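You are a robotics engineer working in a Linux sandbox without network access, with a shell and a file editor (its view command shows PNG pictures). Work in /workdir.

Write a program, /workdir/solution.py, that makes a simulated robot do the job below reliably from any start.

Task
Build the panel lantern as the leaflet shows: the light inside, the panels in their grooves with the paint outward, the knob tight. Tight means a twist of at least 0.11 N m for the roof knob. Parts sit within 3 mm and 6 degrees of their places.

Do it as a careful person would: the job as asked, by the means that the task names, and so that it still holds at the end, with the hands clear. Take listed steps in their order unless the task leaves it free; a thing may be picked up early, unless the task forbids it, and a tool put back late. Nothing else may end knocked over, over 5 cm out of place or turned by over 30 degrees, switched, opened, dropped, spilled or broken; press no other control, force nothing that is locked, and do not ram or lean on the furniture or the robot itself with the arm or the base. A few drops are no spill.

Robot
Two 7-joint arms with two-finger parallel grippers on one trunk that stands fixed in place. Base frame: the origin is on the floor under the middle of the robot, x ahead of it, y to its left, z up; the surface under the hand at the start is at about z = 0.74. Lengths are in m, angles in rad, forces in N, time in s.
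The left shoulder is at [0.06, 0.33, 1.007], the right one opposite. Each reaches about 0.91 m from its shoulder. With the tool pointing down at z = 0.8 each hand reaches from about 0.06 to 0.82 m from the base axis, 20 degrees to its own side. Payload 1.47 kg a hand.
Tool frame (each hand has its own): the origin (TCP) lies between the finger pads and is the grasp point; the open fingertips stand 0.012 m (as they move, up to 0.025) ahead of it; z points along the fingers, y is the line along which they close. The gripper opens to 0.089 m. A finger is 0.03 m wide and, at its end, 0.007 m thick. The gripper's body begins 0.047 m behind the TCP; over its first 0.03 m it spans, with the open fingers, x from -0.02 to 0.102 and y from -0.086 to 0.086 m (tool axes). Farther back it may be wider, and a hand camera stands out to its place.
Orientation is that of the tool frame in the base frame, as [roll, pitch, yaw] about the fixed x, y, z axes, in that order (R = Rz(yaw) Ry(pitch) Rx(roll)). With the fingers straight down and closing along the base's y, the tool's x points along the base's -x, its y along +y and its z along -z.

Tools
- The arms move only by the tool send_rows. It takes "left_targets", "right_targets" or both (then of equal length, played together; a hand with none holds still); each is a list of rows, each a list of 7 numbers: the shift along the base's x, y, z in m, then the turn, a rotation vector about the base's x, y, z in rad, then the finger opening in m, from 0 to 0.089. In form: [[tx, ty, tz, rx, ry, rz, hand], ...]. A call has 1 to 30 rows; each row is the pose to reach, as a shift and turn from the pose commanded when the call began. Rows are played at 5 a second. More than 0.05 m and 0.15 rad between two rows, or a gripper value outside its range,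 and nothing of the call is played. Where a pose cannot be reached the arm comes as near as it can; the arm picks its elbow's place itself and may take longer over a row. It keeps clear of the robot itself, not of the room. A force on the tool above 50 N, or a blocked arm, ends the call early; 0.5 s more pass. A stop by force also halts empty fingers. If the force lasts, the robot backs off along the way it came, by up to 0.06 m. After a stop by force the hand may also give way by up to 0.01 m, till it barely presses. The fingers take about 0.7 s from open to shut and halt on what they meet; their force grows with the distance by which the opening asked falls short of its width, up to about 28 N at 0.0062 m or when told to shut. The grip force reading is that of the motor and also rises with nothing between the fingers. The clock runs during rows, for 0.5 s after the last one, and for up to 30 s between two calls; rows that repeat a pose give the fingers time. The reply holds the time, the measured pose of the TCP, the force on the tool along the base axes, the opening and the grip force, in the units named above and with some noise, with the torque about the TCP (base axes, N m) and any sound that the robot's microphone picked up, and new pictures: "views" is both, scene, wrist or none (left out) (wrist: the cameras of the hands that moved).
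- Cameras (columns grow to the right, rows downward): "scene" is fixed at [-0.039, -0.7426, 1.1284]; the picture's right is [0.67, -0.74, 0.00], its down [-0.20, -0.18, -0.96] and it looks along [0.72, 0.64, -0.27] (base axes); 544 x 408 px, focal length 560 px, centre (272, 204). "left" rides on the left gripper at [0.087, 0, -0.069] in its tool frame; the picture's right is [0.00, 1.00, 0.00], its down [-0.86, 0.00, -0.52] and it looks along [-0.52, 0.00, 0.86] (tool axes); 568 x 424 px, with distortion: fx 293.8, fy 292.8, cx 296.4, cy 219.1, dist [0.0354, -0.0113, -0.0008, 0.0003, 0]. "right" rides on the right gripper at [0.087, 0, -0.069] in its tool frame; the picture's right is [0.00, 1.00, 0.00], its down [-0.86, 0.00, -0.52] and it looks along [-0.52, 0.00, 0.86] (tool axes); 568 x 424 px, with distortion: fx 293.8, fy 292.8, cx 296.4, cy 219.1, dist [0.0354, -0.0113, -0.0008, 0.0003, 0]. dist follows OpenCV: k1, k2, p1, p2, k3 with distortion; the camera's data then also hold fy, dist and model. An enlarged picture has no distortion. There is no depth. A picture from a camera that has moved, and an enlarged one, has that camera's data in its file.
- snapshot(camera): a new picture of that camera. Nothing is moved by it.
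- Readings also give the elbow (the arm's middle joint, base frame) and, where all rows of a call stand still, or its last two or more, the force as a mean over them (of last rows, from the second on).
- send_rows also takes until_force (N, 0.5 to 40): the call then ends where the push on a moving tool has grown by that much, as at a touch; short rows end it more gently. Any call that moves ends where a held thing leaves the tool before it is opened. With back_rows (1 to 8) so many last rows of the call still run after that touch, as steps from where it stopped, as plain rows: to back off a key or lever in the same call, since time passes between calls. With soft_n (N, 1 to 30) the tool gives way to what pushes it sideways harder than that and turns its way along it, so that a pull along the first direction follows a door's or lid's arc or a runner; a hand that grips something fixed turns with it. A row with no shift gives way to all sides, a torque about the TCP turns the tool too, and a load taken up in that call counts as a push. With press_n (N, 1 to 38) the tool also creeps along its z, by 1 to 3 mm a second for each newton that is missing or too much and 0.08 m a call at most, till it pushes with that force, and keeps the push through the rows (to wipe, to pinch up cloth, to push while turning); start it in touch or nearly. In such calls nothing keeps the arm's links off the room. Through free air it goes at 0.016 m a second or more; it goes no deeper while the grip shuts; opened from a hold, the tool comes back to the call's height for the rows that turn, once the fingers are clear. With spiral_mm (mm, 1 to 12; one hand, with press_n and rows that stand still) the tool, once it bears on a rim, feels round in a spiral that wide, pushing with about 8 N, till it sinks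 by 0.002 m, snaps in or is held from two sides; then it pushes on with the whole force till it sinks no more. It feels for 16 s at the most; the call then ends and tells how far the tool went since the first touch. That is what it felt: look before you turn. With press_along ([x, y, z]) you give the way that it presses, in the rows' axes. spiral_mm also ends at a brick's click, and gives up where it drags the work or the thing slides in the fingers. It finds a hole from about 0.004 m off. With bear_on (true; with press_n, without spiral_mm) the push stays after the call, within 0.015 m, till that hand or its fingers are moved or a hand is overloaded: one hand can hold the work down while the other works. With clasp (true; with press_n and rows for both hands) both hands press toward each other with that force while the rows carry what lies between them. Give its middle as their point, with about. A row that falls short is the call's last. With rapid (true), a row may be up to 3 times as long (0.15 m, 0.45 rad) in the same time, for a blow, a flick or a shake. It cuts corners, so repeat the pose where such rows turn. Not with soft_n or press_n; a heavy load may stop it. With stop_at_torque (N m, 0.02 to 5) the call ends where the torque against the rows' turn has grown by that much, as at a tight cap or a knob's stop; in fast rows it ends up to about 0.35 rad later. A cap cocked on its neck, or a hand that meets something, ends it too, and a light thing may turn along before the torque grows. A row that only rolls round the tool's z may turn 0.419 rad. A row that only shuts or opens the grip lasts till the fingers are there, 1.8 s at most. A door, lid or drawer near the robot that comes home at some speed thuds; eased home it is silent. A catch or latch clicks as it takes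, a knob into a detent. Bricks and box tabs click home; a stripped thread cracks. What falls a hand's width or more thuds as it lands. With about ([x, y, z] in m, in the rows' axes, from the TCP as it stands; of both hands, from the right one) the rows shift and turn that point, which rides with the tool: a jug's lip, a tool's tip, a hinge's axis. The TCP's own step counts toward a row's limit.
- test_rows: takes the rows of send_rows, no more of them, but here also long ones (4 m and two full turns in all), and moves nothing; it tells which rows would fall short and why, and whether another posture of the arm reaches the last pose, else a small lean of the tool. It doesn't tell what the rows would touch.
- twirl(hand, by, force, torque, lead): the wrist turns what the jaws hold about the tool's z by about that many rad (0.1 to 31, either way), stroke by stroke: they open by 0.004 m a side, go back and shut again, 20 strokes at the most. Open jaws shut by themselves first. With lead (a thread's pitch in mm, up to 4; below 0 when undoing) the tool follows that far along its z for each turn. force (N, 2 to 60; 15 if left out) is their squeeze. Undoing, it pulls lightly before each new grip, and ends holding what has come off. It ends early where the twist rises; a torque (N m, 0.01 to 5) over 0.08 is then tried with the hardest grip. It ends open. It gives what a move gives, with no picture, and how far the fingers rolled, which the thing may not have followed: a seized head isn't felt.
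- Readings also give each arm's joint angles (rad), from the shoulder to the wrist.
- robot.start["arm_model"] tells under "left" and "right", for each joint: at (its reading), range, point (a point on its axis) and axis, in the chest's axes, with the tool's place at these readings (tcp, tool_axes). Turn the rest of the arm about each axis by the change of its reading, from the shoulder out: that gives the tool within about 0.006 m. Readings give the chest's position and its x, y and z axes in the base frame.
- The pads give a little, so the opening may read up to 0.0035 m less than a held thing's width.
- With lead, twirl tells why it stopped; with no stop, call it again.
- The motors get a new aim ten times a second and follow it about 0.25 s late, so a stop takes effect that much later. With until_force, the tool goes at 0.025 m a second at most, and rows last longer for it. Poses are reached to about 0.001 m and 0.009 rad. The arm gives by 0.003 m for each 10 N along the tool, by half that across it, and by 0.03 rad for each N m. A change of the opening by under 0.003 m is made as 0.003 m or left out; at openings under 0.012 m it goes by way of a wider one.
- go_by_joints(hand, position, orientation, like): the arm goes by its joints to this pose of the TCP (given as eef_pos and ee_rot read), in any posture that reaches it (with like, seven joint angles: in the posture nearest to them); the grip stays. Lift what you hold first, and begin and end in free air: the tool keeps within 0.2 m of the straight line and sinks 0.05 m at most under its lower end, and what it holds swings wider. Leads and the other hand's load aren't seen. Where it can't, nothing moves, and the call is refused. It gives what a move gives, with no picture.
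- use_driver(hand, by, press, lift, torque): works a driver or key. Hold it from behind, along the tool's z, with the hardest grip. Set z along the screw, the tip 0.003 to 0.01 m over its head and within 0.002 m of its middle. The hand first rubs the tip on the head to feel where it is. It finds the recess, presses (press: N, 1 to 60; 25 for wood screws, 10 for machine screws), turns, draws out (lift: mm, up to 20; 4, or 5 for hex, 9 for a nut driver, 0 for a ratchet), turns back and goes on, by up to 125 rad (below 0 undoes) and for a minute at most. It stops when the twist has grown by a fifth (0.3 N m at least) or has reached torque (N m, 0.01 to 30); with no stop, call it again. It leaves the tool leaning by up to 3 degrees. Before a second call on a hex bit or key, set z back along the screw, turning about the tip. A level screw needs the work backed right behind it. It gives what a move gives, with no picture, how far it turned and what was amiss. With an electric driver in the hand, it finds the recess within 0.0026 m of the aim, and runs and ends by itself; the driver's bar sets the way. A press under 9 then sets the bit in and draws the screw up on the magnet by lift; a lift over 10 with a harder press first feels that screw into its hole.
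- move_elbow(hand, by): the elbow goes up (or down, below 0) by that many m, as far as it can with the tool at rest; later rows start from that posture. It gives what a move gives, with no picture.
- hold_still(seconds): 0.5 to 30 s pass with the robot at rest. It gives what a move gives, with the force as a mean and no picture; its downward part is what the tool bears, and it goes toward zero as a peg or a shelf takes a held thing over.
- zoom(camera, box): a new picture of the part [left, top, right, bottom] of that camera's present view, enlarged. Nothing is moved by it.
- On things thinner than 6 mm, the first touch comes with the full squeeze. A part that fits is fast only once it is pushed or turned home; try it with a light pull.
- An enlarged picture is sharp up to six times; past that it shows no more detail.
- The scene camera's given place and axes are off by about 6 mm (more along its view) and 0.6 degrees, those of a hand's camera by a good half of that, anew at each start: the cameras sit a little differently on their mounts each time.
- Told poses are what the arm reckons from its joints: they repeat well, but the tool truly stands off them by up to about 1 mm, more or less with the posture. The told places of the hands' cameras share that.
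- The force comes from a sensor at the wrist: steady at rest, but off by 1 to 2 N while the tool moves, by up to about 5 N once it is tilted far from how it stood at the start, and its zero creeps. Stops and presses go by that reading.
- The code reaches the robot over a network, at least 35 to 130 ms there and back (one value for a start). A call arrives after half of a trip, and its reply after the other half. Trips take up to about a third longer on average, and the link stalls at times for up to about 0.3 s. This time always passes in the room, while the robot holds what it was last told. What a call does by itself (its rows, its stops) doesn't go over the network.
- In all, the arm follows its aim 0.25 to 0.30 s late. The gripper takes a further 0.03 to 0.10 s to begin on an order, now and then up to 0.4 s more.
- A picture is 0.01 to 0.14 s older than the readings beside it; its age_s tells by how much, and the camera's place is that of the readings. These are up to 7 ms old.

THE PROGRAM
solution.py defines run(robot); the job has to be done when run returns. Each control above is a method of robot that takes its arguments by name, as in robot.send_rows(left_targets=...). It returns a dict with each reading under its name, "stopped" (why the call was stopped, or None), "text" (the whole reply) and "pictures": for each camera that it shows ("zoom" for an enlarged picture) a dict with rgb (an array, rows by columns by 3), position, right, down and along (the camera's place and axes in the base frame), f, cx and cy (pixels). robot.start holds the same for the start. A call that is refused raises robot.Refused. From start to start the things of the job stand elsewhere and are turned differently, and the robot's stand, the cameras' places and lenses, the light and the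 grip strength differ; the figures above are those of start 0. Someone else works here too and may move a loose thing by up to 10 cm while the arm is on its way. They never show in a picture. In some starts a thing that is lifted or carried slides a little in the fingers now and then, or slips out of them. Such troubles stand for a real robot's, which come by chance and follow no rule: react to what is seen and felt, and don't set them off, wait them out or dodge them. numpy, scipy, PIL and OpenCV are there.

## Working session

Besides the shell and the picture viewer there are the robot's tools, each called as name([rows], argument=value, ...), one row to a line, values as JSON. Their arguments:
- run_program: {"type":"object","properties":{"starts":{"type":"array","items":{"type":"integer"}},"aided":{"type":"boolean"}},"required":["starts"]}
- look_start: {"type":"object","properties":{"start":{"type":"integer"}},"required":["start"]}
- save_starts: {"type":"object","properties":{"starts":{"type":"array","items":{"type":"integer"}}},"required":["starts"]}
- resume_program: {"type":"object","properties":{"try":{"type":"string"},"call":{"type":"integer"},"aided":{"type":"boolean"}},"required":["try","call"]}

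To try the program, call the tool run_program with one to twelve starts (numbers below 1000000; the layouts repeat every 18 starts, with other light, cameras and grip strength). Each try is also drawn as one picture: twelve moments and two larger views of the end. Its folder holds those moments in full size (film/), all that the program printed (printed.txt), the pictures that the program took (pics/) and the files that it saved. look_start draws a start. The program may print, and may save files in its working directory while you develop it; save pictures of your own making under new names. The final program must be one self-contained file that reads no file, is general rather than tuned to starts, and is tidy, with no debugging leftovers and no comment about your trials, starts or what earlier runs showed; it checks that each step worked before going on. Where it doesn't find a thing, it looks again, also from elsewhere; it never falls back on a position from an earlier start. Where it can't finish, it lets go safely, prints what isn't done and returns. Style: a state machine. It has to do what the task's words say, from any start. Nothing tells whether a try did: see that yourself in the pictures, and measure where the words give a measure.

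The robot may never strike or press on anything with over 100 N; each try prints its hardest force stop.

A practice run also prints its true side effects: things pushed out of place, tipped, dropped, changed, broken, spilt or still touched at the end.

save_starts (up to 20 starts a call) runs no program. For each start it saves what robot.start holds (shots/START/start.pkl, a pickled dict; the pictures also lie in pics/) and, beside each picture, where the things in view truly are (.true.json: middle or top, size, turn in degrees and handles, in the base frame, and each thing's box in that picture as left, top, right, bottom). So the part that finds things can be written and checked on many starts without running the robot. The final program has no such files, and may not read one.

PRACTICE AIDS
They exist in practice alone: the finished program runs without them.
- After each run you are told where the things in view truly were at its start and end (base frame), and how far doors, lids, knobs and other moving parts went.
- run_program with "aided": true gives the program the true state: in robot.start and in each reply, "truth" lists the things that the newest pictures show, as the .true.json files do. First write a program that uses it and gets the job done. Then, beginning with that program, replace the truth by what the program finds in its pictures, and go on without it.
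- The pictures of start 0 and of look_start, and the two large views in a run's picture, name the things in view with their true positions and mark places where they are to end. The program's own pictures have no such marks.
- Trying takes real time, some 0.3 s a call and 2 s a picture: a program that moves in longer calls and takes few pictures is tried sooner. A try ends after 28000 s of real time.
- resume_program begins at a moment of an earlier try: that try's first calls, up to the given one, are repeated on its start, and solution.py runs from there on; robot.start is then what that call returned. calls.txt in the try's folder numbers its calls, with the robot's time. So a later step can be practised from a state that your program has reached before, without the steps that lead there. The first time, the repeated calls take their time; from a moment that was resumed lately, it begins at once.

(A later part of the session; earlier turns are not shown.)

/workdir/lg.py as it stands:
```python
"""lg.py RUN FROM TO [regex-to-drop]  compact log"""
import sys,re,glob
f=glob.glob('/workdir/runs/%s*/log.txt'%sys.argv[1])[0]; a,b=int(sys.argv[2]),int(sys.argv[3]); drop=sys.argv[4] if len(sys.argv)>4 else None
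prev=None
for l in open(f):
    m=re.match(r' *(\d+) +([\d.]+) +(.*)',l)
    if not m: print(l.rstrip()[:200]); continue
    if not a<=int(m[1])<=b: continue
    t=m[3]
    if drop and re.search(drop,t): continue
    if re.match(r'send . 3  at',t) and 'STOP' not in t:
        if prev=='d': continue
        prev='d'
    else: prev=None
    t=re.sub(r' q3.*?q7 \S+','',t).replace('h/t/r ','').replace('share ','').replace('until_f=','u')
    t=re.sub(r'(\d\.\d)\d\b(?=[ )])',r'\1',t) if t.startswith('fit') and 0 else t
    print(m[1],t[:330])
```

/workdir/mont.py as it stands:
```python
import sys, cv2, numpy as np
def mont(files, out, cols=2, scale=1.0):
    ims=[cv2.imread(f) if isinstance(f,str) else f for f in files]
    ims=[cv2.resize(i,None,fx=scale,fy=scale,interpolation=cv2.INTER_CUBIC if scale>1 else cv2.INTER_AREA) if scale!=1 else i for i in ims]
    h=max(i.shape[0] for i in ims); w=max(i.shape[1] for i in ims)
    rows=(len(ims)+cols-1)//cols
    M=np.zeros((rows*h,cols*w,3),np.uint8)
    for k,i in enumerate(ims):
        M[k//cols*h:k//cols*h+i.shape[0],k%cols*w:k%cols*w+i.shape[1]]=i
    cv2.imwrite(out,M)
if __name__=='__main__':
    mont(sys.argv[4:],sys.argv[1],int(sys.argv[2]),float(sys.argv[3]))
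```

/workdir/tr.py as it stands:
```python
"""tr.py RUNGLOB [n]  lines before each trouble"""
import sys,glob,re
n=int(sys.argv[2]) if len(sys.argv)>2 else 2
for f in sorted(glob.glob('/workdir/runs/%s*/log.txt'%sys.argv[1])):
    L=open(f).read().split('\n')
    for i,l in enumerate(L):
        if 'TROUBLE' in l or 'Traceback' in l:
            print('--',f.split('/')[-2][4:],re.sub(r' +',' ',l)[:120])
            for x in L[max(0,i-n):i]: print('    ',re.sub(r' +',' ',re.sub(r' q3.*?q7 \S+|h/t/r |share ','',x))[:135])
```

run_program(starts=[0,4,5,12], aided=true)

```text
start 0: the program ran to its end; ended at 1126 s after 582 calls; force stops 0; side effects: none; picture: runs/023_start0/film.png
truly, at the start (base frame, m): lantern base middle [0.704, -0.036, 0.751], turned 178.0 degrees; battery tea light middle [0.614, 0.244, 0.758], turned 39.0 degrees; grooved post middle [0.673, -0.194, 0.806], turned -82.0 degrees; grooved post middle [0.681, -0.253, 0.806], turned 98.0 degrees; grooved post middle [0.733, -0.186, 0.806], turned 8.0 degrees; grooved post middle [0.741, -0.245, 0.806], turned -172.0 degrees; poured panel middle [0.537, 0.118, 0.792], turned -81.0 degrees; poured panel middle [0.584, 0.126, 0.792], turned -81.0 degrees; poured panel middle [0.626, 0.133, 0.792], turned -81.0 degrees; poured panel middle [0.673, 0.14, 0.792], turned -81.0 degrees; lantern roof middle [0.657, -0.386, 0.76], turned 26.0 degrees; roof knob middle [0.549, -0.041, 0.754], turned -74.0 degrees; slotted block middle [0.605, 0.129, 0.751], turned -81.0 degrees; post block middle [0.707, -0.22, 0.752], turned -82.0 degrees
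truly, at the end (base frame, m): lantern base middle [0.589, -0.021, 0.751], turned 174.0 degrees; battery tea light middle [0.589, -0.021, 0.774], turned 32.0 degrees; grooved post middle [0.551, 0.026, 0.806], turned -96.0 degrees; grooved post middle [0.637, 0.017, 0.806], turned 174.0 degrees; grooved post middle [0.628, -0.069, 0.806], turned 84.0 degrees; grooved post middle [0.542, -0.06, 0.806], turned -6.0 degrees; poured panel middle [0.594, 0.022, 0.806], turned 174.0 degrees; poured panel middle [0.546, -0.018, 0.806], turned -96.0 degrees; poured panel middle [0.521, 0.26, 0.742], turned -99.0 degrees; poured panel middle [0.669, 0.141, 0.792], turned -81.0 degrees; lantern roof middle [0.657, -0.386, 0.76], turned 26.0 degrees; roof knob middle [0.459, -0.02, 0.754], turned -74.0 degrees
CHOOSE: the grooves of a post are not seen
CHECK: the panel is not seen in its place
CHOOSE: the panel is not where it was
ALIGN: the left hand lost what it held
ALIGN: go_by_joints was refused: it found no way there; nothing moved
ALIGN: go_by_joints was refused: it found no way there; nothing moved
solution.py:1711: UserWarning: Gimbal lock detected. Setting third angle to zero since it is not possible to uniquely determine all angles.
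  self.unwind(arm, tool_angles(hover)[1])
ALIGN: go_by_joints was refused: it found no way there; nothing moved
ALIGN: go_by_joints was refused: it found no way there; nothing moved
Not done: panel 2, panel 3, panel 4, the roof, the knob.

start 4: the program ran to its end; ended at 545 s after 374 calls; force stops 0; side effects: none; picture: runs/023_start4/film.png
truly, at the start (base frame, m): lantern base middle [0.698, -0.075, 0.751], turned -70.0 degrees; battery tea light middle [0.524, 0.0, 0.758], turned 5.0 degrees; grooved post middle [0.706, -0.298, 0.806], turned -87.0 degrees; grooved post middle [0.709, -0.358, 0.806], turned 93.0 degrees; grooved post middle [0.766, -0.295, 0.806], turned 3.0 degrees; grooved post middle [0.769, -0.354, 0.806], turned -177.0 degrees; poured panel middle [0.635, 0.147, 0.792], turned -103.0 degrees; poured panel middle [0.681, 0.137, 0.792], turned -103.0 degrees; poured panel middle [0.722, 0.127, 0.792], turned -103.0 degrees; poured panel middle [0.768, 0.117, 0.792], turned -103.0 degrees; lantern roof middle [0.586, -0.309, 0.76], turned -87.0 degrees; roof knob middle [0.502, -0.149, 0.754], turned 77.0 degrees; slotted block middle [0.701, 0.132, 0.751], turned -103.0 degrees
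truly, at the end (base frame, m): lantern base middle [0.607, -0.016, 0.751], turned -68.0 degrees; battery tea light middle [0.606, -0.015, 0.774], turned -3.0 degrees; grooved post middle [0.63, 0.041, 0.806], turned -158.0 degrees; grooved post middle [0.55, 0.008, 0.806], turned -67.0 degrees; grooved post middle [0.661, -0.16, 0.798], turned 22.0 degrees; grooved post middle [0.768, -0.354, 0.806], turned -177.0 degrees; poured panel middle [0.635, 0.147, 0.792], turned -103.0 degrees; poured panel middle [0.681, 0.137, 0.792], turned -103.0 degrees; poured panel middle [0.722, 0.127, 0.792], turned -103.0 degrees; poured panel middle [0.768, 0.117, 0.792], turned -103.0 degrees; lantern roof middle [0.586, -0.309, 0.76], turned -87.0 degrees; roof knob middle [0.502, -0.149, 0.754], turned 77.0 degrees
ALIGN: the base is not where it was
ALIGN: the base is not where it was
ALIGN: the base is not where it was
ALIGN: the base is not where it was
ALIGN: the base is not where it was
ALIGN: the base is not where it was
ALIGN: the base is not where it was
Not done: post 3, post 4, panel 1, panel 2, panel 3, panel 4, the roof, the knob.

start 5: the program ran to its end; ended at 557 s after 380 calls; force stops 0; side effects: none; picture: runs/023_start5/film.png
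truly, at the start (base frame, m): lantern base middle [0.601, -0.025, 0.751], turned 39.0 degrees; battery tea light middle [0.747, 0.016, 0.758], turned -132.0 degrees; grooved post middle [0.657, -0.255, 0.806], turned -83.0 degrees; grooved post middle [0.664, -0.314, 0.806], turned 97.0 degrees; grooved post middle [0.717, -0.248, 0.806], turned 7.0 degrees; grooved post middle [0.724, -0.307, 0.806], turned -173.0 degrees; poured panel middle [0.557, 0.193, 0.792], turned -97.0 degrees; poured panel middle [0.604, 0.187, 0.792], turned -97.0 degrees; poured panel middle [0.646, 0.182, 0.792], turned -97.0 degrees; poured panel middle [0.693, 0.176, 0.792], turned -97.0 degrees; lantern roof middle [0.524, -0.356, 0.76], turned 118.0 degrees; roof knob middle [0.557, -0.204, 0.754], turned -72.0 degrees; slotted block middle [0.625, 0.185, 0.751], turned -97.0 degrees
truly, at the end (base frame, m): lantern base middle [0.595, -0.019, 0.751], turned 37.0 degrees; battery tea light middle [0.594, -0.019, 0.774], turned -154.0 degrees; grooved post middle [0.603, 0.041, 0.806], turned -143.0 degrees; grooved post middle [0.5, 0.081, 0.798], turned -52.0 degrees; grooved post middle [0.717, -0.248, 0.806], turned 7.0 degrees; grooved post middle [0.724, -0.307, 0.806], turned -173.0 degrees; poured panel middle [0.557, 0.193, 0.792], turned -97.0 degrees; poured panel middle [0.604, 0.187, 0.792], turned -97.0 degrees; poured panel middle [0.646, 0.182, 0.792], turned -97.0 degrees; poured panel middle [0.693, 0.176, 0.792], turned -97.0 degrees; lantern roof middle [0.524, -0.356, 0.76], turned 118.0 degrees; roof knob middle [0.557, -0.204, 0.754], turned -72.0 degrees
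ALIGN: the base is not where it was
ALIGN: the base is not where it was
ALIGN: the base is not where it was
ALIGN: the base is not where it was
ALIGN: the base is not where it was
ALIGN: the base is not where it was
ALIGN: the base is not where it was
Not done: post 2, post 3, post 4, panel 1, panel 2, panel 3, panel 4, the roof, the knob.

start 12: the program ran to its end; ended at 1119 s after 690 calls; force stops 0; side effects: none; picture: runs/023_start12/film.png
truly, at the start (base frame, m): lantern base middle [0.651, -0.071, 0.751], turned -82.0 degrees; battery tea light middle [0.524, 0.01, 0.758], turned -82.0 degrees; grooved post middle [0.721, -0.196, 0.806], turned -93.0 degrees; grooved post middle [0.718, -0.256, 0.806], turned 87.0 degrees; grooved post middle [0.781, -0.2, 0.806], turned -3.0 degrees; grooved post middle [0.778, -0.259, 0.806], turned 177.0 degrees; poured panel middle [0.613, 0.136, 0.792], turned -117.0 degrees; poured panel middle [0.655, 0.115, 0.792], turned -117.0 degrees; poured panel middle [0.693, 0.096, 0.792], turned -117.0 degrees; poured panel middle [0.735, 0.075, 0.792], turned -117.0 degrees; lantern roof middle [0.559, -0.419, 0.76], turned -123.0 degrees; roof knob middle [0.743, -0.412, 0.754], turned -36.0 degrees; slotted block middle [0.674, 0.106, 0.751], turned -117.0 degrees
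truly, at the end (base frame, m): lantern base middle [0.59, -0.035, 0.751], turned -64.0 degrees; battery tea light middle [0.59, -0.035, 0.774], turned -146.0 degrees; grooved post middle [0.533, -0.015, 0.806], turned -64.0 degrees; grooved post middle [0.609, 0.023, 0.806], turned -154.0 degrees; grooved post middle [0.648, -0.054, 0.806], turned 117.0 degrees; grooved post middle [0.57, -0.093, 0.806], turned 26.0 degrees; poured panel middle [0.571, 0.004, 0.806], turned -154.0 degrees; poured panel middle [0.551, -0.053, 0.806], turned -64.0 degrees; poured panel middle [0.608, -0.074, 0.806], turned 26.0 degrees; poured panel middle [0.656, 0.115, 0.792], turned -117.0 degrees; lantern roof middle [0.559, -0.419, 0.76], turned -123.0 degrees; roof knob middle [0.743, -0.412, 0.754], turned -36.0 degrees
ALIGN: the base is not where it was
ALIGN: the base is not where it was
ALIGN: the base is not where it was
ALIGN: the base is not where it was
SURVEY: the left hand did not arrive: stopped in row 1 (left hand): the held thing left the tool; the commanded pose is now the measured one
ALIGN: the panel block is not where it was
PICK: the panel is not where it was
Not done: panel 3, panel 4, the roof, the knob.
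```

```bash
cd /workdir; python3 tr.py 023_start4 5 | head -24; python3 tr.py 023_start5 5 | head -12;  python3 tr.py 023_start12 5 | head -12; python3 tr.py 023_start0 6 | head -36
```

```text
-- start4 299 433.7 TROUBLE the base is not where it was
     296 431.3 send r 3 at 578.0 -72.0 861.5 21.5 19.6 -0.7 F [-0.8 -0.3 -0.5] Tz 0.01 gap 20.1 
     297 432.5 send r 3 at 578.3 -72.4 861.5 21.5 19.8 0.0 F [-0.7 -0.2 -0.3] Tz 0.01 gap 20.1 
     298 433.7 send r 3 at 578.1 -72.2 861.3 21.5 19.4 -0.2 F [-0.6 -0.3 -0.3] Tz 0.01 gap 20.1 
     299 433.7 fit post [299] 0.94 n 81 d (0.03 -0.15 0.08 | -0.08 0.06 0.05) at 580.6 -71.8 765.1 T 1.1 0.7 0.9 y0 t0
     299 433.7 fit base [299] 0.50 n 76 d (0.40 0.89 0.45 | 0.00 0.00 0.80) at 604.9 -15.7 740.4 T 2.1 -0.3 -0.4 y-0 t0
-- start4 302 437.4 TROUBLE the base is not where it was
     300 436.1 send r 8 at 577.9 -72.5 979.3 21.5 19.1 -0.4 F [-0.7 -0.3 -0.5] Tz 0.01 gap 20.1 
     300 436.1 ALIGN post 3 right post try 0
     301 437.4 send r 3 at 577.8 -72.6 978.9 21.4 19.5 -0.2 F [-0.9 -0.1 -0.4] Tz 0.0 gap 20.1 
     302 437.4 fit post [302] 0.88 n 81 d (0.10 0.37 -0.18 | -0.05 -0.04 0.02) at 580.3 -71.8 882.5 T 0.5 0.7 0.5 y1 t0
     302 437.4 fit base [302] 0.35 n 192 d (-1.32 5.30 0.70 | 0.00 0.00 1.74) at 601.7 -12.2 740.7 T 5.3 -3.8 -0.7 y-1 t0
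-- start4 323 468.4 TROUBLE the base is not where it was
     321 465.7 send r 4 at 657.7 -161.9 857.6 30.4 20.2 0.2 F [-0.6 -0.5 -0.5] Tz 0.01 gap 20.1 
     321 465.7 ALIGN post 3 right post try 0
     322 468.4 send r 10 at 577.2 -73.1 978.6 21.4 20.1 0.2 F [-0.6 -0.1 -0.2] Tz 0.01 gap 20.1 
     323 468.4 fit post [323] 0.93 n 81 d (-0.26 -0.30 -0.49 | 0.16 0.25 0.02) at 579.8 -72.0 882.2 T 0.9 1.3 0.8 y1 t0
     323 468.4 fit base [323] 0.35 n 191 d (-1.54 5.13 0.81 | 0.00 0.00 1.65) at 601.6 -12.5 740.8 T 5.4 -3.5 -0.8 y-1 t0
-- start4 326 470.8 TROUBLE the base is not where it was
     324 469.5 send r 1 at 577.6 -73.3 978.8 21.4 20.0 0.4 F [-0.5 -0.2 -0.3] Tz 0.02 gap 20.1 
     324 469.5 ALIGN post 3 right post try 0
     325 470.8 send r 2 at 577.5 -73.2 978.8 21.3 20.2 -0.1 F [-0.6 -0.3 -0.3] Tz 0.01 gap 20.1 
     326 470.8 fit post [326] 0.95 n 81 d (0.35 -0.07 0.11 | -0.07 -0.12 0.03) at 580.8 -72.5 882.5 T 1.3 1.5 0.5 y1 t0
     326 470.8 fit base [326] 0.32 n 192 d (-1.58 4.57 0.77 | 0.00 0.00 0.98) at 601.7 -13.0 740.8 T 5.3 -3.0 -0.8 y-1 t0
-- start5 189 289.9 TROUBLE the base is not where it was
     187 288.0 fit post [187] 0.97 n 68 d (-0.33 0.20 0.00 | -0.01 0.01 0.00) at 536.3 -11.5 790.6 T -0.3 0.5 -0.6 y-0 t0
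     187 288.0 fit base [187] 0.75 n 127 d (-0.21 -0.04 -0.23 | 0.00 0.00 -0.11) at 596.6 -19.0 739.8 T -1.6 -0.0 0.2 y-0 t0
     188 289.9 send r 5 until_f=4 at 538.1 -12.8 862.5 126.5 20.1 -0.5 F [0.7 0.3 0.2] Tz 0.03 gap 20.0 
     189 289.9 fit post [189] 0.97 n 68 d (0.34 0.12 0.00 | 0.16 0.11 -0.09) at 537.4 -10.4 766.7 T -0.2 0.9 0.3 y0 t1
     189 289.9 fit base [189] 0.60 n 102 d (-0.53 -0.16 -0.05 | 0.00 0.00 -0.33) at 596.3 -19.4 739.9 T -1.3 0.4 0.1 y0 t0
-- start5 305 417.1 TROUBLE the base is not where it was
     303 415.3 fit post [303] 0.94 n 68 d (-0.18 -0.12 0.00 | 0.05 -0.00 -0.09) at 536.2 -10.2 791.0 T -0.1 0.9 -0.0 y-0 t0
     303 415.3 fit base [303] 0.67 n 126 d (-0.33 0.82 0.46 | 0.00 0.00 -0.56) at 595.6 -18.1 740.5 T -0.6 -0.9 -0.5 y0 t0
     304 417.1 send r 5 until_f=4 at 537.5 -11.9 863.0 126.3 20.0 -0.0 F [0.6 0.3 0.5] Tz 0.03 gap 20.0 
     305 417.1 fit post [305] 0.97 n 69 d (0.15 -0.13 0.00 | -0.02 0.04 0.03) at 536.0 -10.1 767.2 T -0.1 1.0 -0.2 y0 t0
     305 417.1 fit base [305] 0.49 n 103 d (0.09 0.62 0.42 | 0.00 0.00 0.05) at 595.3 -17.5 740.4 T -0.3 -1.5 -0.4 y-0 t0
-- start12 367 562.1 TROUBLE the base is not where it was
     364 559.7 send l 3 at 611.0 -70.1 943.5 25.9 0.6 0.6 F [-0.4 0.1 0.1] Tz 0.01 gap 3.8 
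     365 560.9 send l 3 at 611.9 -70.2 943.2 25.4 0.3 0.2 F [-0.6 0.1 -0.2] Tz 0.01 gap 3.8 
     366 562.1 send l 3 at 611.6 -69.9 943.2 25.4 0.3 0.2 F [-0.5 0. 0. ] Tz 0.02 gap 3.8 
     367 562.1 fit panel [367] 0.90 n 63 d (-0.05 -0.42 -0.01 | -0.00 0.12 -0.15) at 609.7 -70.2 858.5 T 1.2 0.2 -0.5 y-1 t0
     367 562.1 fit base [367] 0.33 n 469 d (2.92 0.62 4.95 | 0.00 0.00 -0.80) at 593.0 -30.6 748.4 T -3.0 -4.4 -8.4 y0 t0
-- start12 369 563.7 TROUBLE the base is not where it was
     369 563.7 fit panel [369] 0.68 n 72 d (-0.28 0.25 0.01 | -0.01 -0.03 -0.15) at 609.0 -70.2 873.3 T 1.0 0.2 11.7 y-0 t0
     369 563.7 fit panel [369] 0.66 n 91 d (1.13 0.71 -0.00 | 0.06 -0.25 -0.76) at 610.1 -69.2 869.3 T 0.0 -0.7 15.7 y0 t0
     369 563.7 fit panel [369] 0.66 n 76 d (-0.06 0.13 0.02 | 0.05 -0.02 0.09) at 609.3 -70.2 865.3 T 0.7 0.2 19.7 y-0 t0
     369 563.7 fit panel [369] 0.62 n 82 d (0.12 0.64 0.02 | 0.06 -0.05 -0.66) at 609.2 -69.7 861.3 T 0.8 -0.3 23.7 y0 t0
     369 563.7 fit base [369] 0.28 n 510 d (1.79 1.38 4.35 | 0.00 0.00 -0.91) at 591.6 -30.4 747.8 T -1.6 -4.6 -7.8 y0 t0
-- start0 160 271.0 TROUBLE the grooves of a post are not seen
     157 268.0 fit base [157] 0.74 n 350 d (0.11 -0.04 0.15 | 0.00 0.00 -0.09) at 589.9 -21.9 740.1 T -0.9 -0.1 -0.1 y0 t0
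     157 268.0 fit post [157] 0.92 n 135 d (-0.92 -1.04 -0.18 | -0.03 0.34 0.35) at 550.1 25.9 748.0 T -0.1 0.5 0.0 y-0 t0
     157 268.0 CHOOSE post 3 
     158 271.0 send r 9 at 705.1 -250.0 933.9 7.2 29.6 -0.0 F [ 0.6 -0.4 0. ] Tz 0.03 gap 34.5 
     159 271.0 fit post block [159] 1.00 n 42 d (0.54 -0.17 -0.03 | 0.00 0.00 -0.16) at 707.7 -219.7 740.0 T -0.7 -0.3 0.0 y0 t0
     160 271.0 fit post [160] 0.82 n 44 d (-0.19 0.13 0.12 | -0.08 -0.14 0.19) at 741.3 -245.3 748.1 T -0.1 0.3 -0.1 y-180 t0
-- start0 343 548.2 TROUBLE the panel is not seen in its place
     338 541.3 send l 13 at 557.4 -4.3 921.3 -34.1 30.4 -0.3 F [-1. -0.4 1.1] Tz 0.09 gap 17.9 
     339 541.3 fit base [339] 0.49 n 547 d (1.87 2.20 8.05 | 0.00 0.00 -0.01) at 590.3 -22.6 753.2 T -1.3 1.6 -13.2 y-0 t0
     340 544.1 send l 9 at 572.4 -29.7 927.9 16.1 15.3 -0.1 F [-0.1 0.9 0.7] Tz -0.02 gap 17.9 
     341 544.1 fit base [341] 0.38 n 548 d (5.09 3.94 8.19 | 0.00 0.00 -0.21) at 593.7 -21.2 753.3 T -4.7 0.2 -13.3 y0 t0
     342 548.2 send l 15 at 586.4 -9.0 928.2 -83.8 15.0 0.1 F [-1.2 -0.2 0.3] Tz 0.05 gap 17.9 
     343 548.2 fit base [343] 0.35 n 529 d (1.91 -1.78 9.24 | 0.00 0.00 -0.05) at 589.9 -26.6 754.3 T -0.9 5.6 -14.3 y-0 t0
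-- start0 452 780.0 TROUBLE the panel is not where it was
     452 780.0 fit panel [452] 0.30 n 125 d (3.71 -3.42 0.49 | -0.02 0.00 -1.04) at 541.5 -21.1 764.1 T 5.4 2.9 -2.1 y1 t0
     452 780.0 fit panel [452] 0.33 n 103 d (3.10 -2.18 0.15 | 0.02 -0.00 0.00) at 542.9 -20.6 763.9 T 2.0 2.6 -1.9 y0 t0
     452 780.0 fit panel [452] 0.21 n 126 d (2.50 3.65 0.40 | -0.05 0.00 -2.38) at 549.3 -20.6 764.2 T -1.4 2.3 -2.2 y2 t0
     452 780.0 fit panel [452] 0.27 n 125 d (2.66 -4.23 0.60 | 0.04 -0.00 -0.01) at 540.8 -19.9 764.5 T 3.2 2.0 -2.4 y0 t0
     452 780.0 fit panel [452] 0.31 n 125 d (1.31 1.45 0.48 | -0.06 -0.00 2.07) at 547.0 -19.1 764.2 T 1.8 0.7 -2.1 y-2 t0
     452 780.0 fit panel [452] 0.27 n 125 d (3.17 -5.98 0.42 | 0.06 -0.00 0.13) at 538.9 -20.2 764.5 T 4.2 2.5 -2.4 y-0 t0
-- start0 494 892.0 TROUBLE the left hand lost what it held
     493 888.2 fit panel [493] 0.24 n 144 d (-0.50 0.32 0.48 | 0.11 -0.08 0.77) at 536.6 118.6 871.6 T 0.3 -0.5 16.4 y-0 t0
     493 888.2 fit panel [493] 0.24 n 145 d (-0.16 -0.27 1.82 | -0.53 -0.24 -0.27) at 536.1 118.1 868.9 T 0.3 -0.2 19.1 y1 t0
     493 888.2 fit panel [493] 0.23 n 149 d (-0.12 -0.67 -2.67 | -0.93 -0.24 -0.42) at 535.7 118.0 860.4 T 0.4 -0.2 27.6 y1 t0
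     493 888.2 fit panel [493] 0.23 n 150 d (-0.33 -0.07 -1.63 | -0.24 -0.15 0.19) at 536.3 118.3 857.5 T 0.4 -0.4 30.5 y0 t0
     493 888.2 fit panel block [493] 1.00 n 57 d (-0.14 -0.93 -0.85 | 0.00 0.00 -0.02) at 602.7 128.7 739.2 T -0.7 0.3 0.8 y0 t0
     494 892.0 send l 26 until_f=4 at 536.6 117.3 915.9 8.7 -10.3 0.2 F [-0.4 0.4 0.4] Tz 0.03 gap 27.9 STOP row 11 (left hand): the held th
-- start0 529 993.1 TROUBLE go_by_joints was refused: it found no way there; nothing moved
     525 986.7 send l 2 at 592.1 160.6 782.1 40.6 -10.0 -0.0 F [0. 0. 0.9] Tz 0.01 gap 86.1 
     526 988.3 send l 1 at 591.4 160.6 782.8 40.5 -10.2 -0.4 F [-1.2 -1. 3.3] Tz -0.03 gap 74.4 
     527 989.7 send l 4 at 591.5 161.1 804.5 40.5 -10.1 -0.2 F [-0.3 0. 0.5] Tz 0.01 gap 74.4 
     527 989.7 ALIGN panel 2 left panel try 0
     528 991.2 send l 4 at 591.2 161.0 913.3 40.6 -10.2 -0.1 F [-0.5 -0.3 0.1] Tz 0.02 gap 74.4 
     529 993.1 send l 6 at 535.5 178.1 1086.3 40.6 -10.2 -0.1 F [ 0.2 -0.3 0. ] Tz 0.01 gap 74.4 
-- start0 531 995.0 TROUBLE go_by_joints was refused: it found no way there; nothing moved
```

```bash
cd /workdir && python3 mont.py /tmp/a.png 2 0.7 runs/023_start5/ov_305.jpg runs/023_start4/ov_302.jpg runs/023_start0/ov_339.jpg runs/023_start12/ov_367.jpg; grep 'fit base' runs/023_start0/log.txt | sed 's/  */ /g' | awk '$1>140 && $1<345' | cut -c1-140 | tail -42
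```

```text
142 250.1 fit base [142] share 0.87 n 39 d (0.22 0.60 0.27 | 0.00 0.00 0.02) at 589.9 -21.4 740.3 T -0.9 -0.6 -0.3 y0 t0
146 254.1 fit base [146] share 0.90 n 39 d (-0.14 -0.34 0.29 | 0.00 0.00 0.00) at 589.8 -21.7 740.3 T -0.8 -0.3 -0.3 y0 t0
150 258.1 fit base [150] share 0.89 n 35 d (0.03 -0.14 0.34 | 0.00 0.00 -0.15) at 589.8 -21.9 740.3 T -0.8 -0.1 -0.3 y0 t0
157 268.0 fit base [157] share 0.74 n 350 d (0.11 -0.04 0.15 | 0.00 0.00 -0.09) at 589.9 -21.9 740.1 T -0.9 -0.1 -0.1 y0 t0
164 277.1 fit base [162] share 0.84 n 335 d (0.75 -0.33 0.66 | 0.00 0.00 0.20) at 590.6 -22.3 740.7 T -1.6 0.3 -0.7 y0 t0
164 277.1 fit base [164] share 0.90 n 296 d (0.01 -0.25 0.91 | 0.00 0.00 -0.14) at 589.9 -22.2 740.9 T -0.9 0.2 -0.9 y0 t0
177 301.9 fit base [177] share 0.90 n 67 d (0.69 0.58 0.19 | 0.00 0.00 -0.01) at 590.6 -21.4 740.2 T -1.6 -0.6 -0.2 y0 t0
179 307.7 fit base [179] share 0.89 n 35 d (-0.19 -0.58 0.48 | 0.00 0.00 -0.06) at 590.4 -22.0 740.5 T -1.4 -0.0 -0.5 y0 t0
183 311.7 fit base [183] share 0.89 n 35 d (-0.31 0.05 0.50 | 0.00 0.00 0.07) at 590.1 -21.9 740.5 T -1.1 -0.1 -0.5 y0 t0
190 320.1 fit base [190] share 0.85 n 48 d (-0.13 0.26 0.54 | 0.00 0.00 -0.18) at 590.0 -21.6 740.5 T -1.0 -0.4 -0.5 y0 t0
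192 322.0 fit base [192] share 0.86 n 35 d (-0.05 -0.21 0.52 | 0.00 0.00 0.18) at 589.9 -21.8 740.5 T -0.9 -0.2 -0.5 y0 t0
199 329.8 fit base [199] share 0.91 n 34 d (0.46 -0.04 0.56 | 0.00 0.00 -0.04) at 590.4 -21.9 740.6 T -1.4 -0.1 -0.6 y0 t0
206 341.1 fit base [206] share 0.80 n 461 d (-0.80 0.69 1.14 | 0.00 0.00 -0.45) at 589.6 -21.1 741.1 T -0.6 0.1 -1.1 y-0 t0
217 356.4 fit base [217] share 0.75 n 189 d (-0.52 0.07 0.39 | 0.00 0.00 0.52) at 589.1 -21.0 740.4 T -0.1 0.0 -0.4 y-1 t0
219 362.1 fit base [219] share 0.80 n 70 d (0.68 -0.32 -0.08 | 0.00 0.00 -0.49) at 589.8 -21.4 739.9 T -0.8 0.4 0.1 y-0 t0
221 363.6 fit base [221] share 0.82 n 67 d (0.02 -0.01 0.00 | 0.00 0.00 -0.17) at 589.8 -21.4 740.0 T -0.8 0.4 -0.0 y-0 t0
223 365.2 fit base [223] share 0.82 n 65 d (0.05 0.26 0.08 | 0.00 0.00 0.11) at 589.9 -21.2 740.1 T -0.9 0.2 -0.1 y-0 t0
227 369.3 fit base [227] share 0.81 n 67 d (-0.11 -0.21 0.19 | 0.00 0.00 -0.04) at 589.7 -21.3 740.2 T -0.7 0.3 -0.2 y-0 t0
235 381.5 fit base [235] share 0.75 n 543 d (-0.06 0.05 1.24 | 0.00 0.00 -0.02) at 589.7 -21.3 741.2 T -0.7 0.3 -1.2 y-0 t0
248 410.6 fit base [248] share 0.84 n 350 d (0.64 0.20 1.15 | 0.00 0.00 0.07) at 590.3 -21.2 741.1 T -1.3 0.2 -1.1 y-0 t0
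250 412.8 fit base [250] share 0.78 n 352 d (-0.03 0.30 1.45 | 0.00 0.00 -0.01) at 590.3 -20.9 741.5 T -1.3 -0.1 -1.5 y-0 t0
252 414.4 fit base [252] share 0.80 n 344 d (0.12 -0.10 1.15 | 0.00 0.00 -0.03) at 590.4 -21.0 741.2 T -1.4 -0.0 -1.2 y-0 t0
257 419.9 fit base [257] share 0.81 n 346 d (-0.16 0.20 1.09 | 0.00 0.00 -0.03) at 590.3 -20.8 741.1 T -1.3 -0.2 -1.1 y-0 t0
267 431.6 fit base [267] share 0.78 n 348 d (-0.05 0.05 1.14 | 0.00 0.00 0.03) at 590.3 -20.7 741.1 T -1.3 -0.3 -1.1 y-0 t0
273 446.1 fit base [273] share 0.73 n 583 d (-0.64 -0.59 1.33 | 0.00 0.00 0.04) at 589.6 -21.2 741.3 T -0.6 0.2 -1.3 y-0 t0
285 466.4 fit base [285] share 0.88 n 445 d (-0.15 -1.24 1.05 | 0.00 0.00 -0.13) at 589.3 -22.4 741.1 T -0.3 1.4 -1.1 y-0 t0
287 468.8 fit base [287] share 0.88 n 410 d (0.20 -0.02 0.70 | 0.00 0.00 -0.01) at 589.5 -22.5 740.7 T -0.5 1.5 -0.7 y-0 t0
292 474.4 fit base [292] share 0.87 n 412 d (-0.09 0.11 0.59 | 0.00 0.00 0.01) at 589.4 -22.4 740.6 T -0.4 1.4 -0.6 y-0 t0
301 484.8 fit base [301] share 0.87 n 410 d (-0.04 -0.07 0.67 | 0.00 0.00 -0.01) at 589.4 -22.4 740.7 T -0.4 1.4 -0.7 y-0 t0
313 501.2 fit base [313] share 0.91 n 439 d (0.36 0.10 1.12 | 0.00 0.00 0.04) at 589.7 -22.4 741.1 T -0.7 1.4 -1.1 y-0 t0
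315 503.3 fit base [315] share 0.87 n 405 d (-0.19 -0.10 1.09 | 0.00 0.00 -0.02) at 589.5 -22.5 741.1 T -0.5 1.5 -1.1 y-0 t0
324 514.5 fit base [324] share 0.90 n 408 d (-0.07 -0.45 1.53 | 0.00 0.00 0.01) at 589.4 -22.9 741.5 T -0.4 1.9 -1.5 y-0 t0
329 520.5 fit base [329] share 0.82 n 407 d (-0.36 -0.47 2.84 | 0.00 0.00 -0.01) at 589.0 -23.3 742.8 T -0.0 2.3 -2.8 y-0 t0
331 522.9 fit base [331] share 0.78 n 406 d (-0.70 -1.36 5.10 | 0.00 0.00 0.02) at 588.2 -24.6 745.1 T 0.8 3.6 -5.1 y-0 t0
339 541.3 fit base [339] share 0.49 n 547 d (1.87 2.20 8.05 | 0.00 0.00 -0.01) at 590.3 -22.6 753.2 T -1.3 1.6 -13.2 y-0 t0
341 544.1 fit base [341] share 0.38 n 548 d (5.09 3.94 8.19 | 0.00 0.00 -0.21) at 593.7 -21.2 753.3 T -4.7 0.2 -13.3 y0 t0
343 548.2 fit base [343] share 0.35 n 529 d (1.91 -1.78 9.24 | 0.00 0.00 -0.05) at 589.9 -26.6 754.3 T -0.9 5.6 -14.3 y-0 t0
```

View /tmp/a.png

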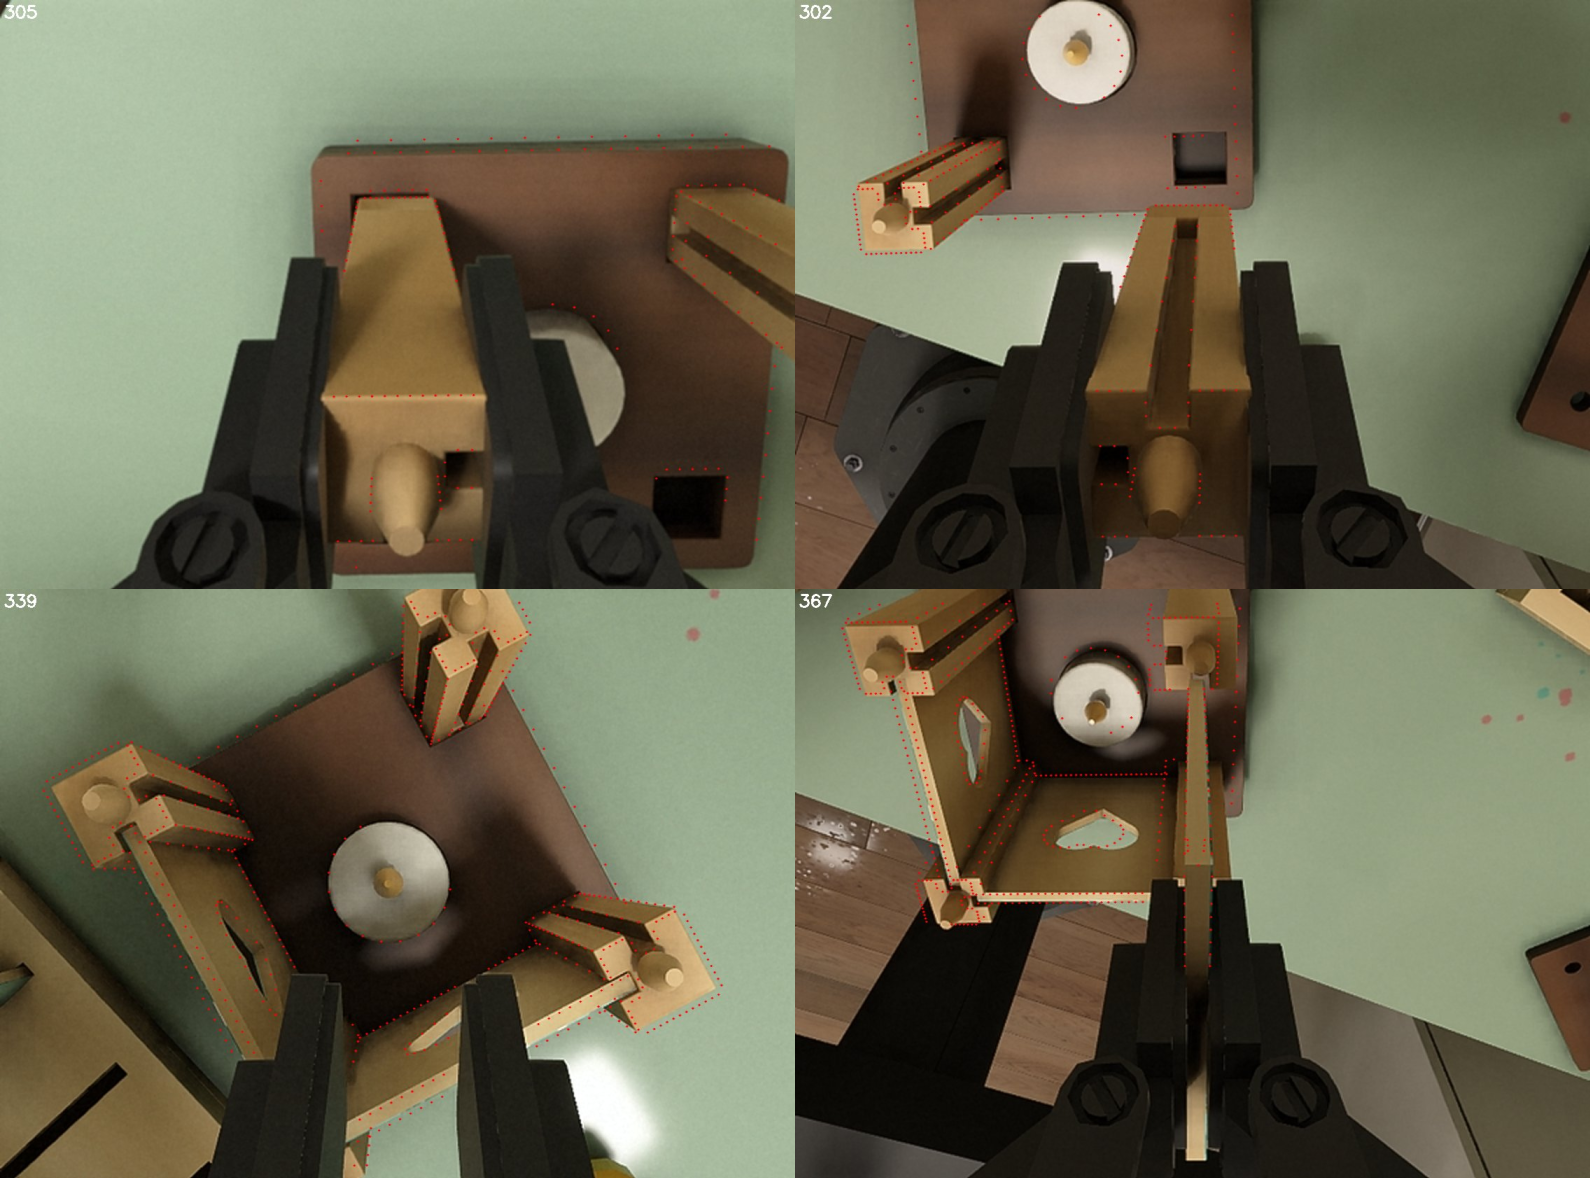

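```bash
cd /workdir && python3 lg.py 023_start0 308 334 'send . 3 ' | cut -c1-170 | awk '!/fit panel/ || NR%3==0' | head -60; python3 mont.py /tmp/a.png 2 0.7 runs/023_start0/ov_313.jpg runs/023_start0/ov_324.jpg runs/023_start0/ov_329.jpg runs/023_start0/ov_331.jpg
```

```text
308 send l 2  at 539.1 -25.7 945.8 -96.2 1.4 -0.4 F [0.  0.4 0.3] Tz 0.01 gap 4.0 
310 send l 8 u3 at 541.4 -8.2 936.4 -96.2 1.3 -0.4 F [-0.3  0.2  0.9] Tz 0.02 gap 4.0 STOP row 8 (left hand): the force on the tool changed by as much
311 send l 2  at 541.0 -7.8 945.4 -96.2 1.4 -0.4 F [0.  0.2 0. ] Tz 0.01 gap 4.0 
312 send l 2  at 547.2 -18.3 965.6 -96.2 1.4 -0.4 F [0.  0.5 0.1] Tz 0.01 gap 4.0 
312 ALIGN panel 2 left panel try 1
313 fit panel [313] 0.91 n 69 d (0.14 0.21 0.00 | -0.08 0.01 0.01) at 546.8 -17.7 881.8  T -0.2 0.4 -0.8 y0 t1
313 fit base [313] 0.91 n 439 d (0.36 0.10 1.12 | 0.00 0.00 0.04) at 589.7 -22.4 741.1  T -0.7 1.4 -1.1 y-0 t0
313 fit post [313] 0.93 n 44 d (0.05 -0.09 0.00 | 0.02 0.00 0.12) at 551.3 24.8 749.1  T -0.3 1.2 -1.1 y-0 t0
313 fit post [313] 0.97 n 63 d (0.01 0.00 0.06 | 0.03 0.04 0.54) at 542.6 -60.7 749.2  T -0.6 0.7 -1.2 y-1 t0
314 send l 5 u4 at 546.5 -18.9 942.1 -95.7 1.0 -0.1 F [0.2 0.7 0.3] Tz 0.02 gap 4.0 
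315 fit panel [315] 0.89 n 64 d (0.06 -2.06 0.00 | 0.01 0.00 -0.05) at 546.5 -17.8 858.3  T -0.6 0.8 -1.3 y-0 t0
315 fit panel [315] 0.86 n 64 d (-1.50 -0.26 0.00 | -0.06 0.01 0.14) at 546.1 -20.1 858.3  T -0.5 0.8 -1.3 y-1 t0
315 fit panel [315] 0.81 n 70 d (2.15 -0.12 0.00 | -0.02 -0.03 0.01) at 547.5 -7.1 859.0  T -0.9 -2.4 -1.4 y-1 t0
315 fit panel [315] 0.86 n 63 d (-0.43 -0.29 0.00 | -0.07 -0.01 0.19) at 546.3 -17.3 850.3  T -0.5 0.3 6.7 y-1 t0
315 fit panel [315] 0.68 n 60 d (-0.70 -0.29 0.00 | -0.06 -0.00 0.16) at 546.3 -17.0 838.3  T -0.5 0.0 18.7 y-1 t0
315 fit base [315] 0.87 n 405 d (-0.19 -0.10 1.09 | 0.00 0.00 -0.02) at 589.5 -22.5 741.1  T -0.5 1.5 -1.1 y-0 t0
315 fit post [315] 0.43 n 60 d (0.02 -0.08 0.04 | 0.13 0.03 0.46) at 542.4 -60.8 749.1  T -0.4 0.9 -1.1 y-1 t0
324 fit panel [324] 0.89 n 64 d (0.82 1.96 0.00 | 0.05 0.00 0.22) at 546.6 -19.1 856.2  T 0.3 1.1 -0.2 y-0 t0
324 fit panel [324] 0.87 n 70 d (0.36 0.20 0.00 | 0.14 -0.01 0.07) at 547.7 -11.0 856.6  T -0.2 -2.4 -0.3 y-0 t0
324 fit panel [324] 0.76 n 63 d (-0.41 -0.26 0.00 | -0.13 0.03 0.09) at 545.2 -30.7 857.3  T 0.8 5.1 -0.6 y-0 t0
324 fit panel [324] 0.72 n 60 d (-0.36 -0.01 0.00 | 0.03 -0.01 0.19) at 546.7 -18.0 844.2  T 0.2 -0.0 11.8 y-0 t0
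324 fit panel [324] 0.66 n 58 d (-0.55 -0.14 0.00 | -0.01 -0.00 0.28) at 546.6 -17.8 832.2  T 0.2 -0.2 23.8 y-0 t0
324 fit base [324] 0.90 n 408 d (-0.07 -0.45 1.53 | 0.00 0.00 0.01) at 589.4 -22.9 741.5  T -0.4 1.9 -1.5 y-0 t0
324 fit post [324] 0.39 n 62 d (0.02 -0.07 0.04 | 0.11 0.06 0.45) at 542.3 -61.2 749.6  T -0.4 1.3 -1.6 y-1 t0
329 fit panel [329] 0.86 n 64 d (-0.23 -0.17 0.00 | -0.03 0.00 0.02) at 546.7 -18.5 856.6  T -0.6 1.6 -0.6 y-0 t1
329 fit panel [329] 0.91 n 67 d (-0.79 -0.01 0.00 | 0.07 -0.00 -0.02) at 547.3 -14.1 856.7  T -0.9 -0.6 -0.7 y-0 t1
329 fit panel [329] 0.82 n 66 d (-2.01 -0.40 0.00 | -0.13 -0.01 0.15) at 545.9 -24.4 856.8  T -0.3 2.9 -0.5 y-0 t1
329 fit panel [329] 0.84 n 64 d (-0.62 -0.19 0.00 | -0.05 -0.01 0.04) at 546.7 -18.1 852.6  T -0.6 1.2 3.4 y-0 t1
329 fit panel [329] 0.66 n 62 d (-1.61 -0.32 0.00 | -0.09 0.00 0.28) at 546.7 -17.1 840.6  T -0.6 0.2 15.4 y-0 t1
329 fit base [329] 0.82 n 407 d (-0.36 -0.47 2.84 | 0.00 0.00 -0.01) at 589.0 -23.3 742.8  T -0.0 2.3 -2.8 y-0 t0
329 fit post [329] 0.56 n 61 d (-0.01 -0.02 0.04 | 0.05 0.05 0.31) at 542.0 -61.5 750.9  T -0.0 1.5 -2.9 y-0 t0
331 fit panel [331] 0.86 n 64 d (0.01 -1.84 0.00 | 0.00 0.00 -0.07) at 546.5 -18.8 857.7  T -0.3 1.9 -0.7 y-0 t1
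331 fit panel [331] 0.80 n 64 d (-0.92 -0.09 0.00 | -0.07 -0.00 0.15) at 545.9 -21.7 857.7  T -0.1 2.5 -0.7 y-0 t1
331 fit panel [331] 0.79 n 70 d (1.32 0.17 0.00 | 0.02 -0.02 0.01) at 547.6 -7.3 858.6  T -0.7 -2.0 -0.9 y-0 t1
331 fit panel [331] 0.81 n 62 d (-1.10 0.03 0.00 | -0.02 -0.00 0.19) at 546.4 -17.7 849.7  T -0.3 0.8 7.3 y-0 t1
331 fit panel [331] 0.67 n 58 d (-0.62 -0.10 0.00 | -0.09 -0.00 0.28) at 546.3 -18.1 837.7  T -0.2 1.2 19.3 y-0 t1
331 fit base [331] 0.78 n 406 d (-0.70 -1.36 5.10 | 0.00 0.00 0.02) at 588.2 -24.6 745.1  T 0.8 3.6 -5.1 y-0 t0
331 fit post [331] 0.47 n 59 d (0.05 0.08 0.03 | -0.07 0.10 0.38) at 541.5 -62.5 753.1  T 0.4 2.4 -5.1 y-0 t0
332 INSERT panel 2 left panel try 1
333 send l 8 u3 at 545.7 -21.0 937.1 -96.2 0.8 0.2 F [-0.3  0.5  0.1] Tz 0.02 gap 4.0 
334 send l 30 u4 at 545.8 -20.4 849.6 -96.1 0.9 0.0 F [0.8 1.4 0.1] Tz 0.04 gap 4.0 
```

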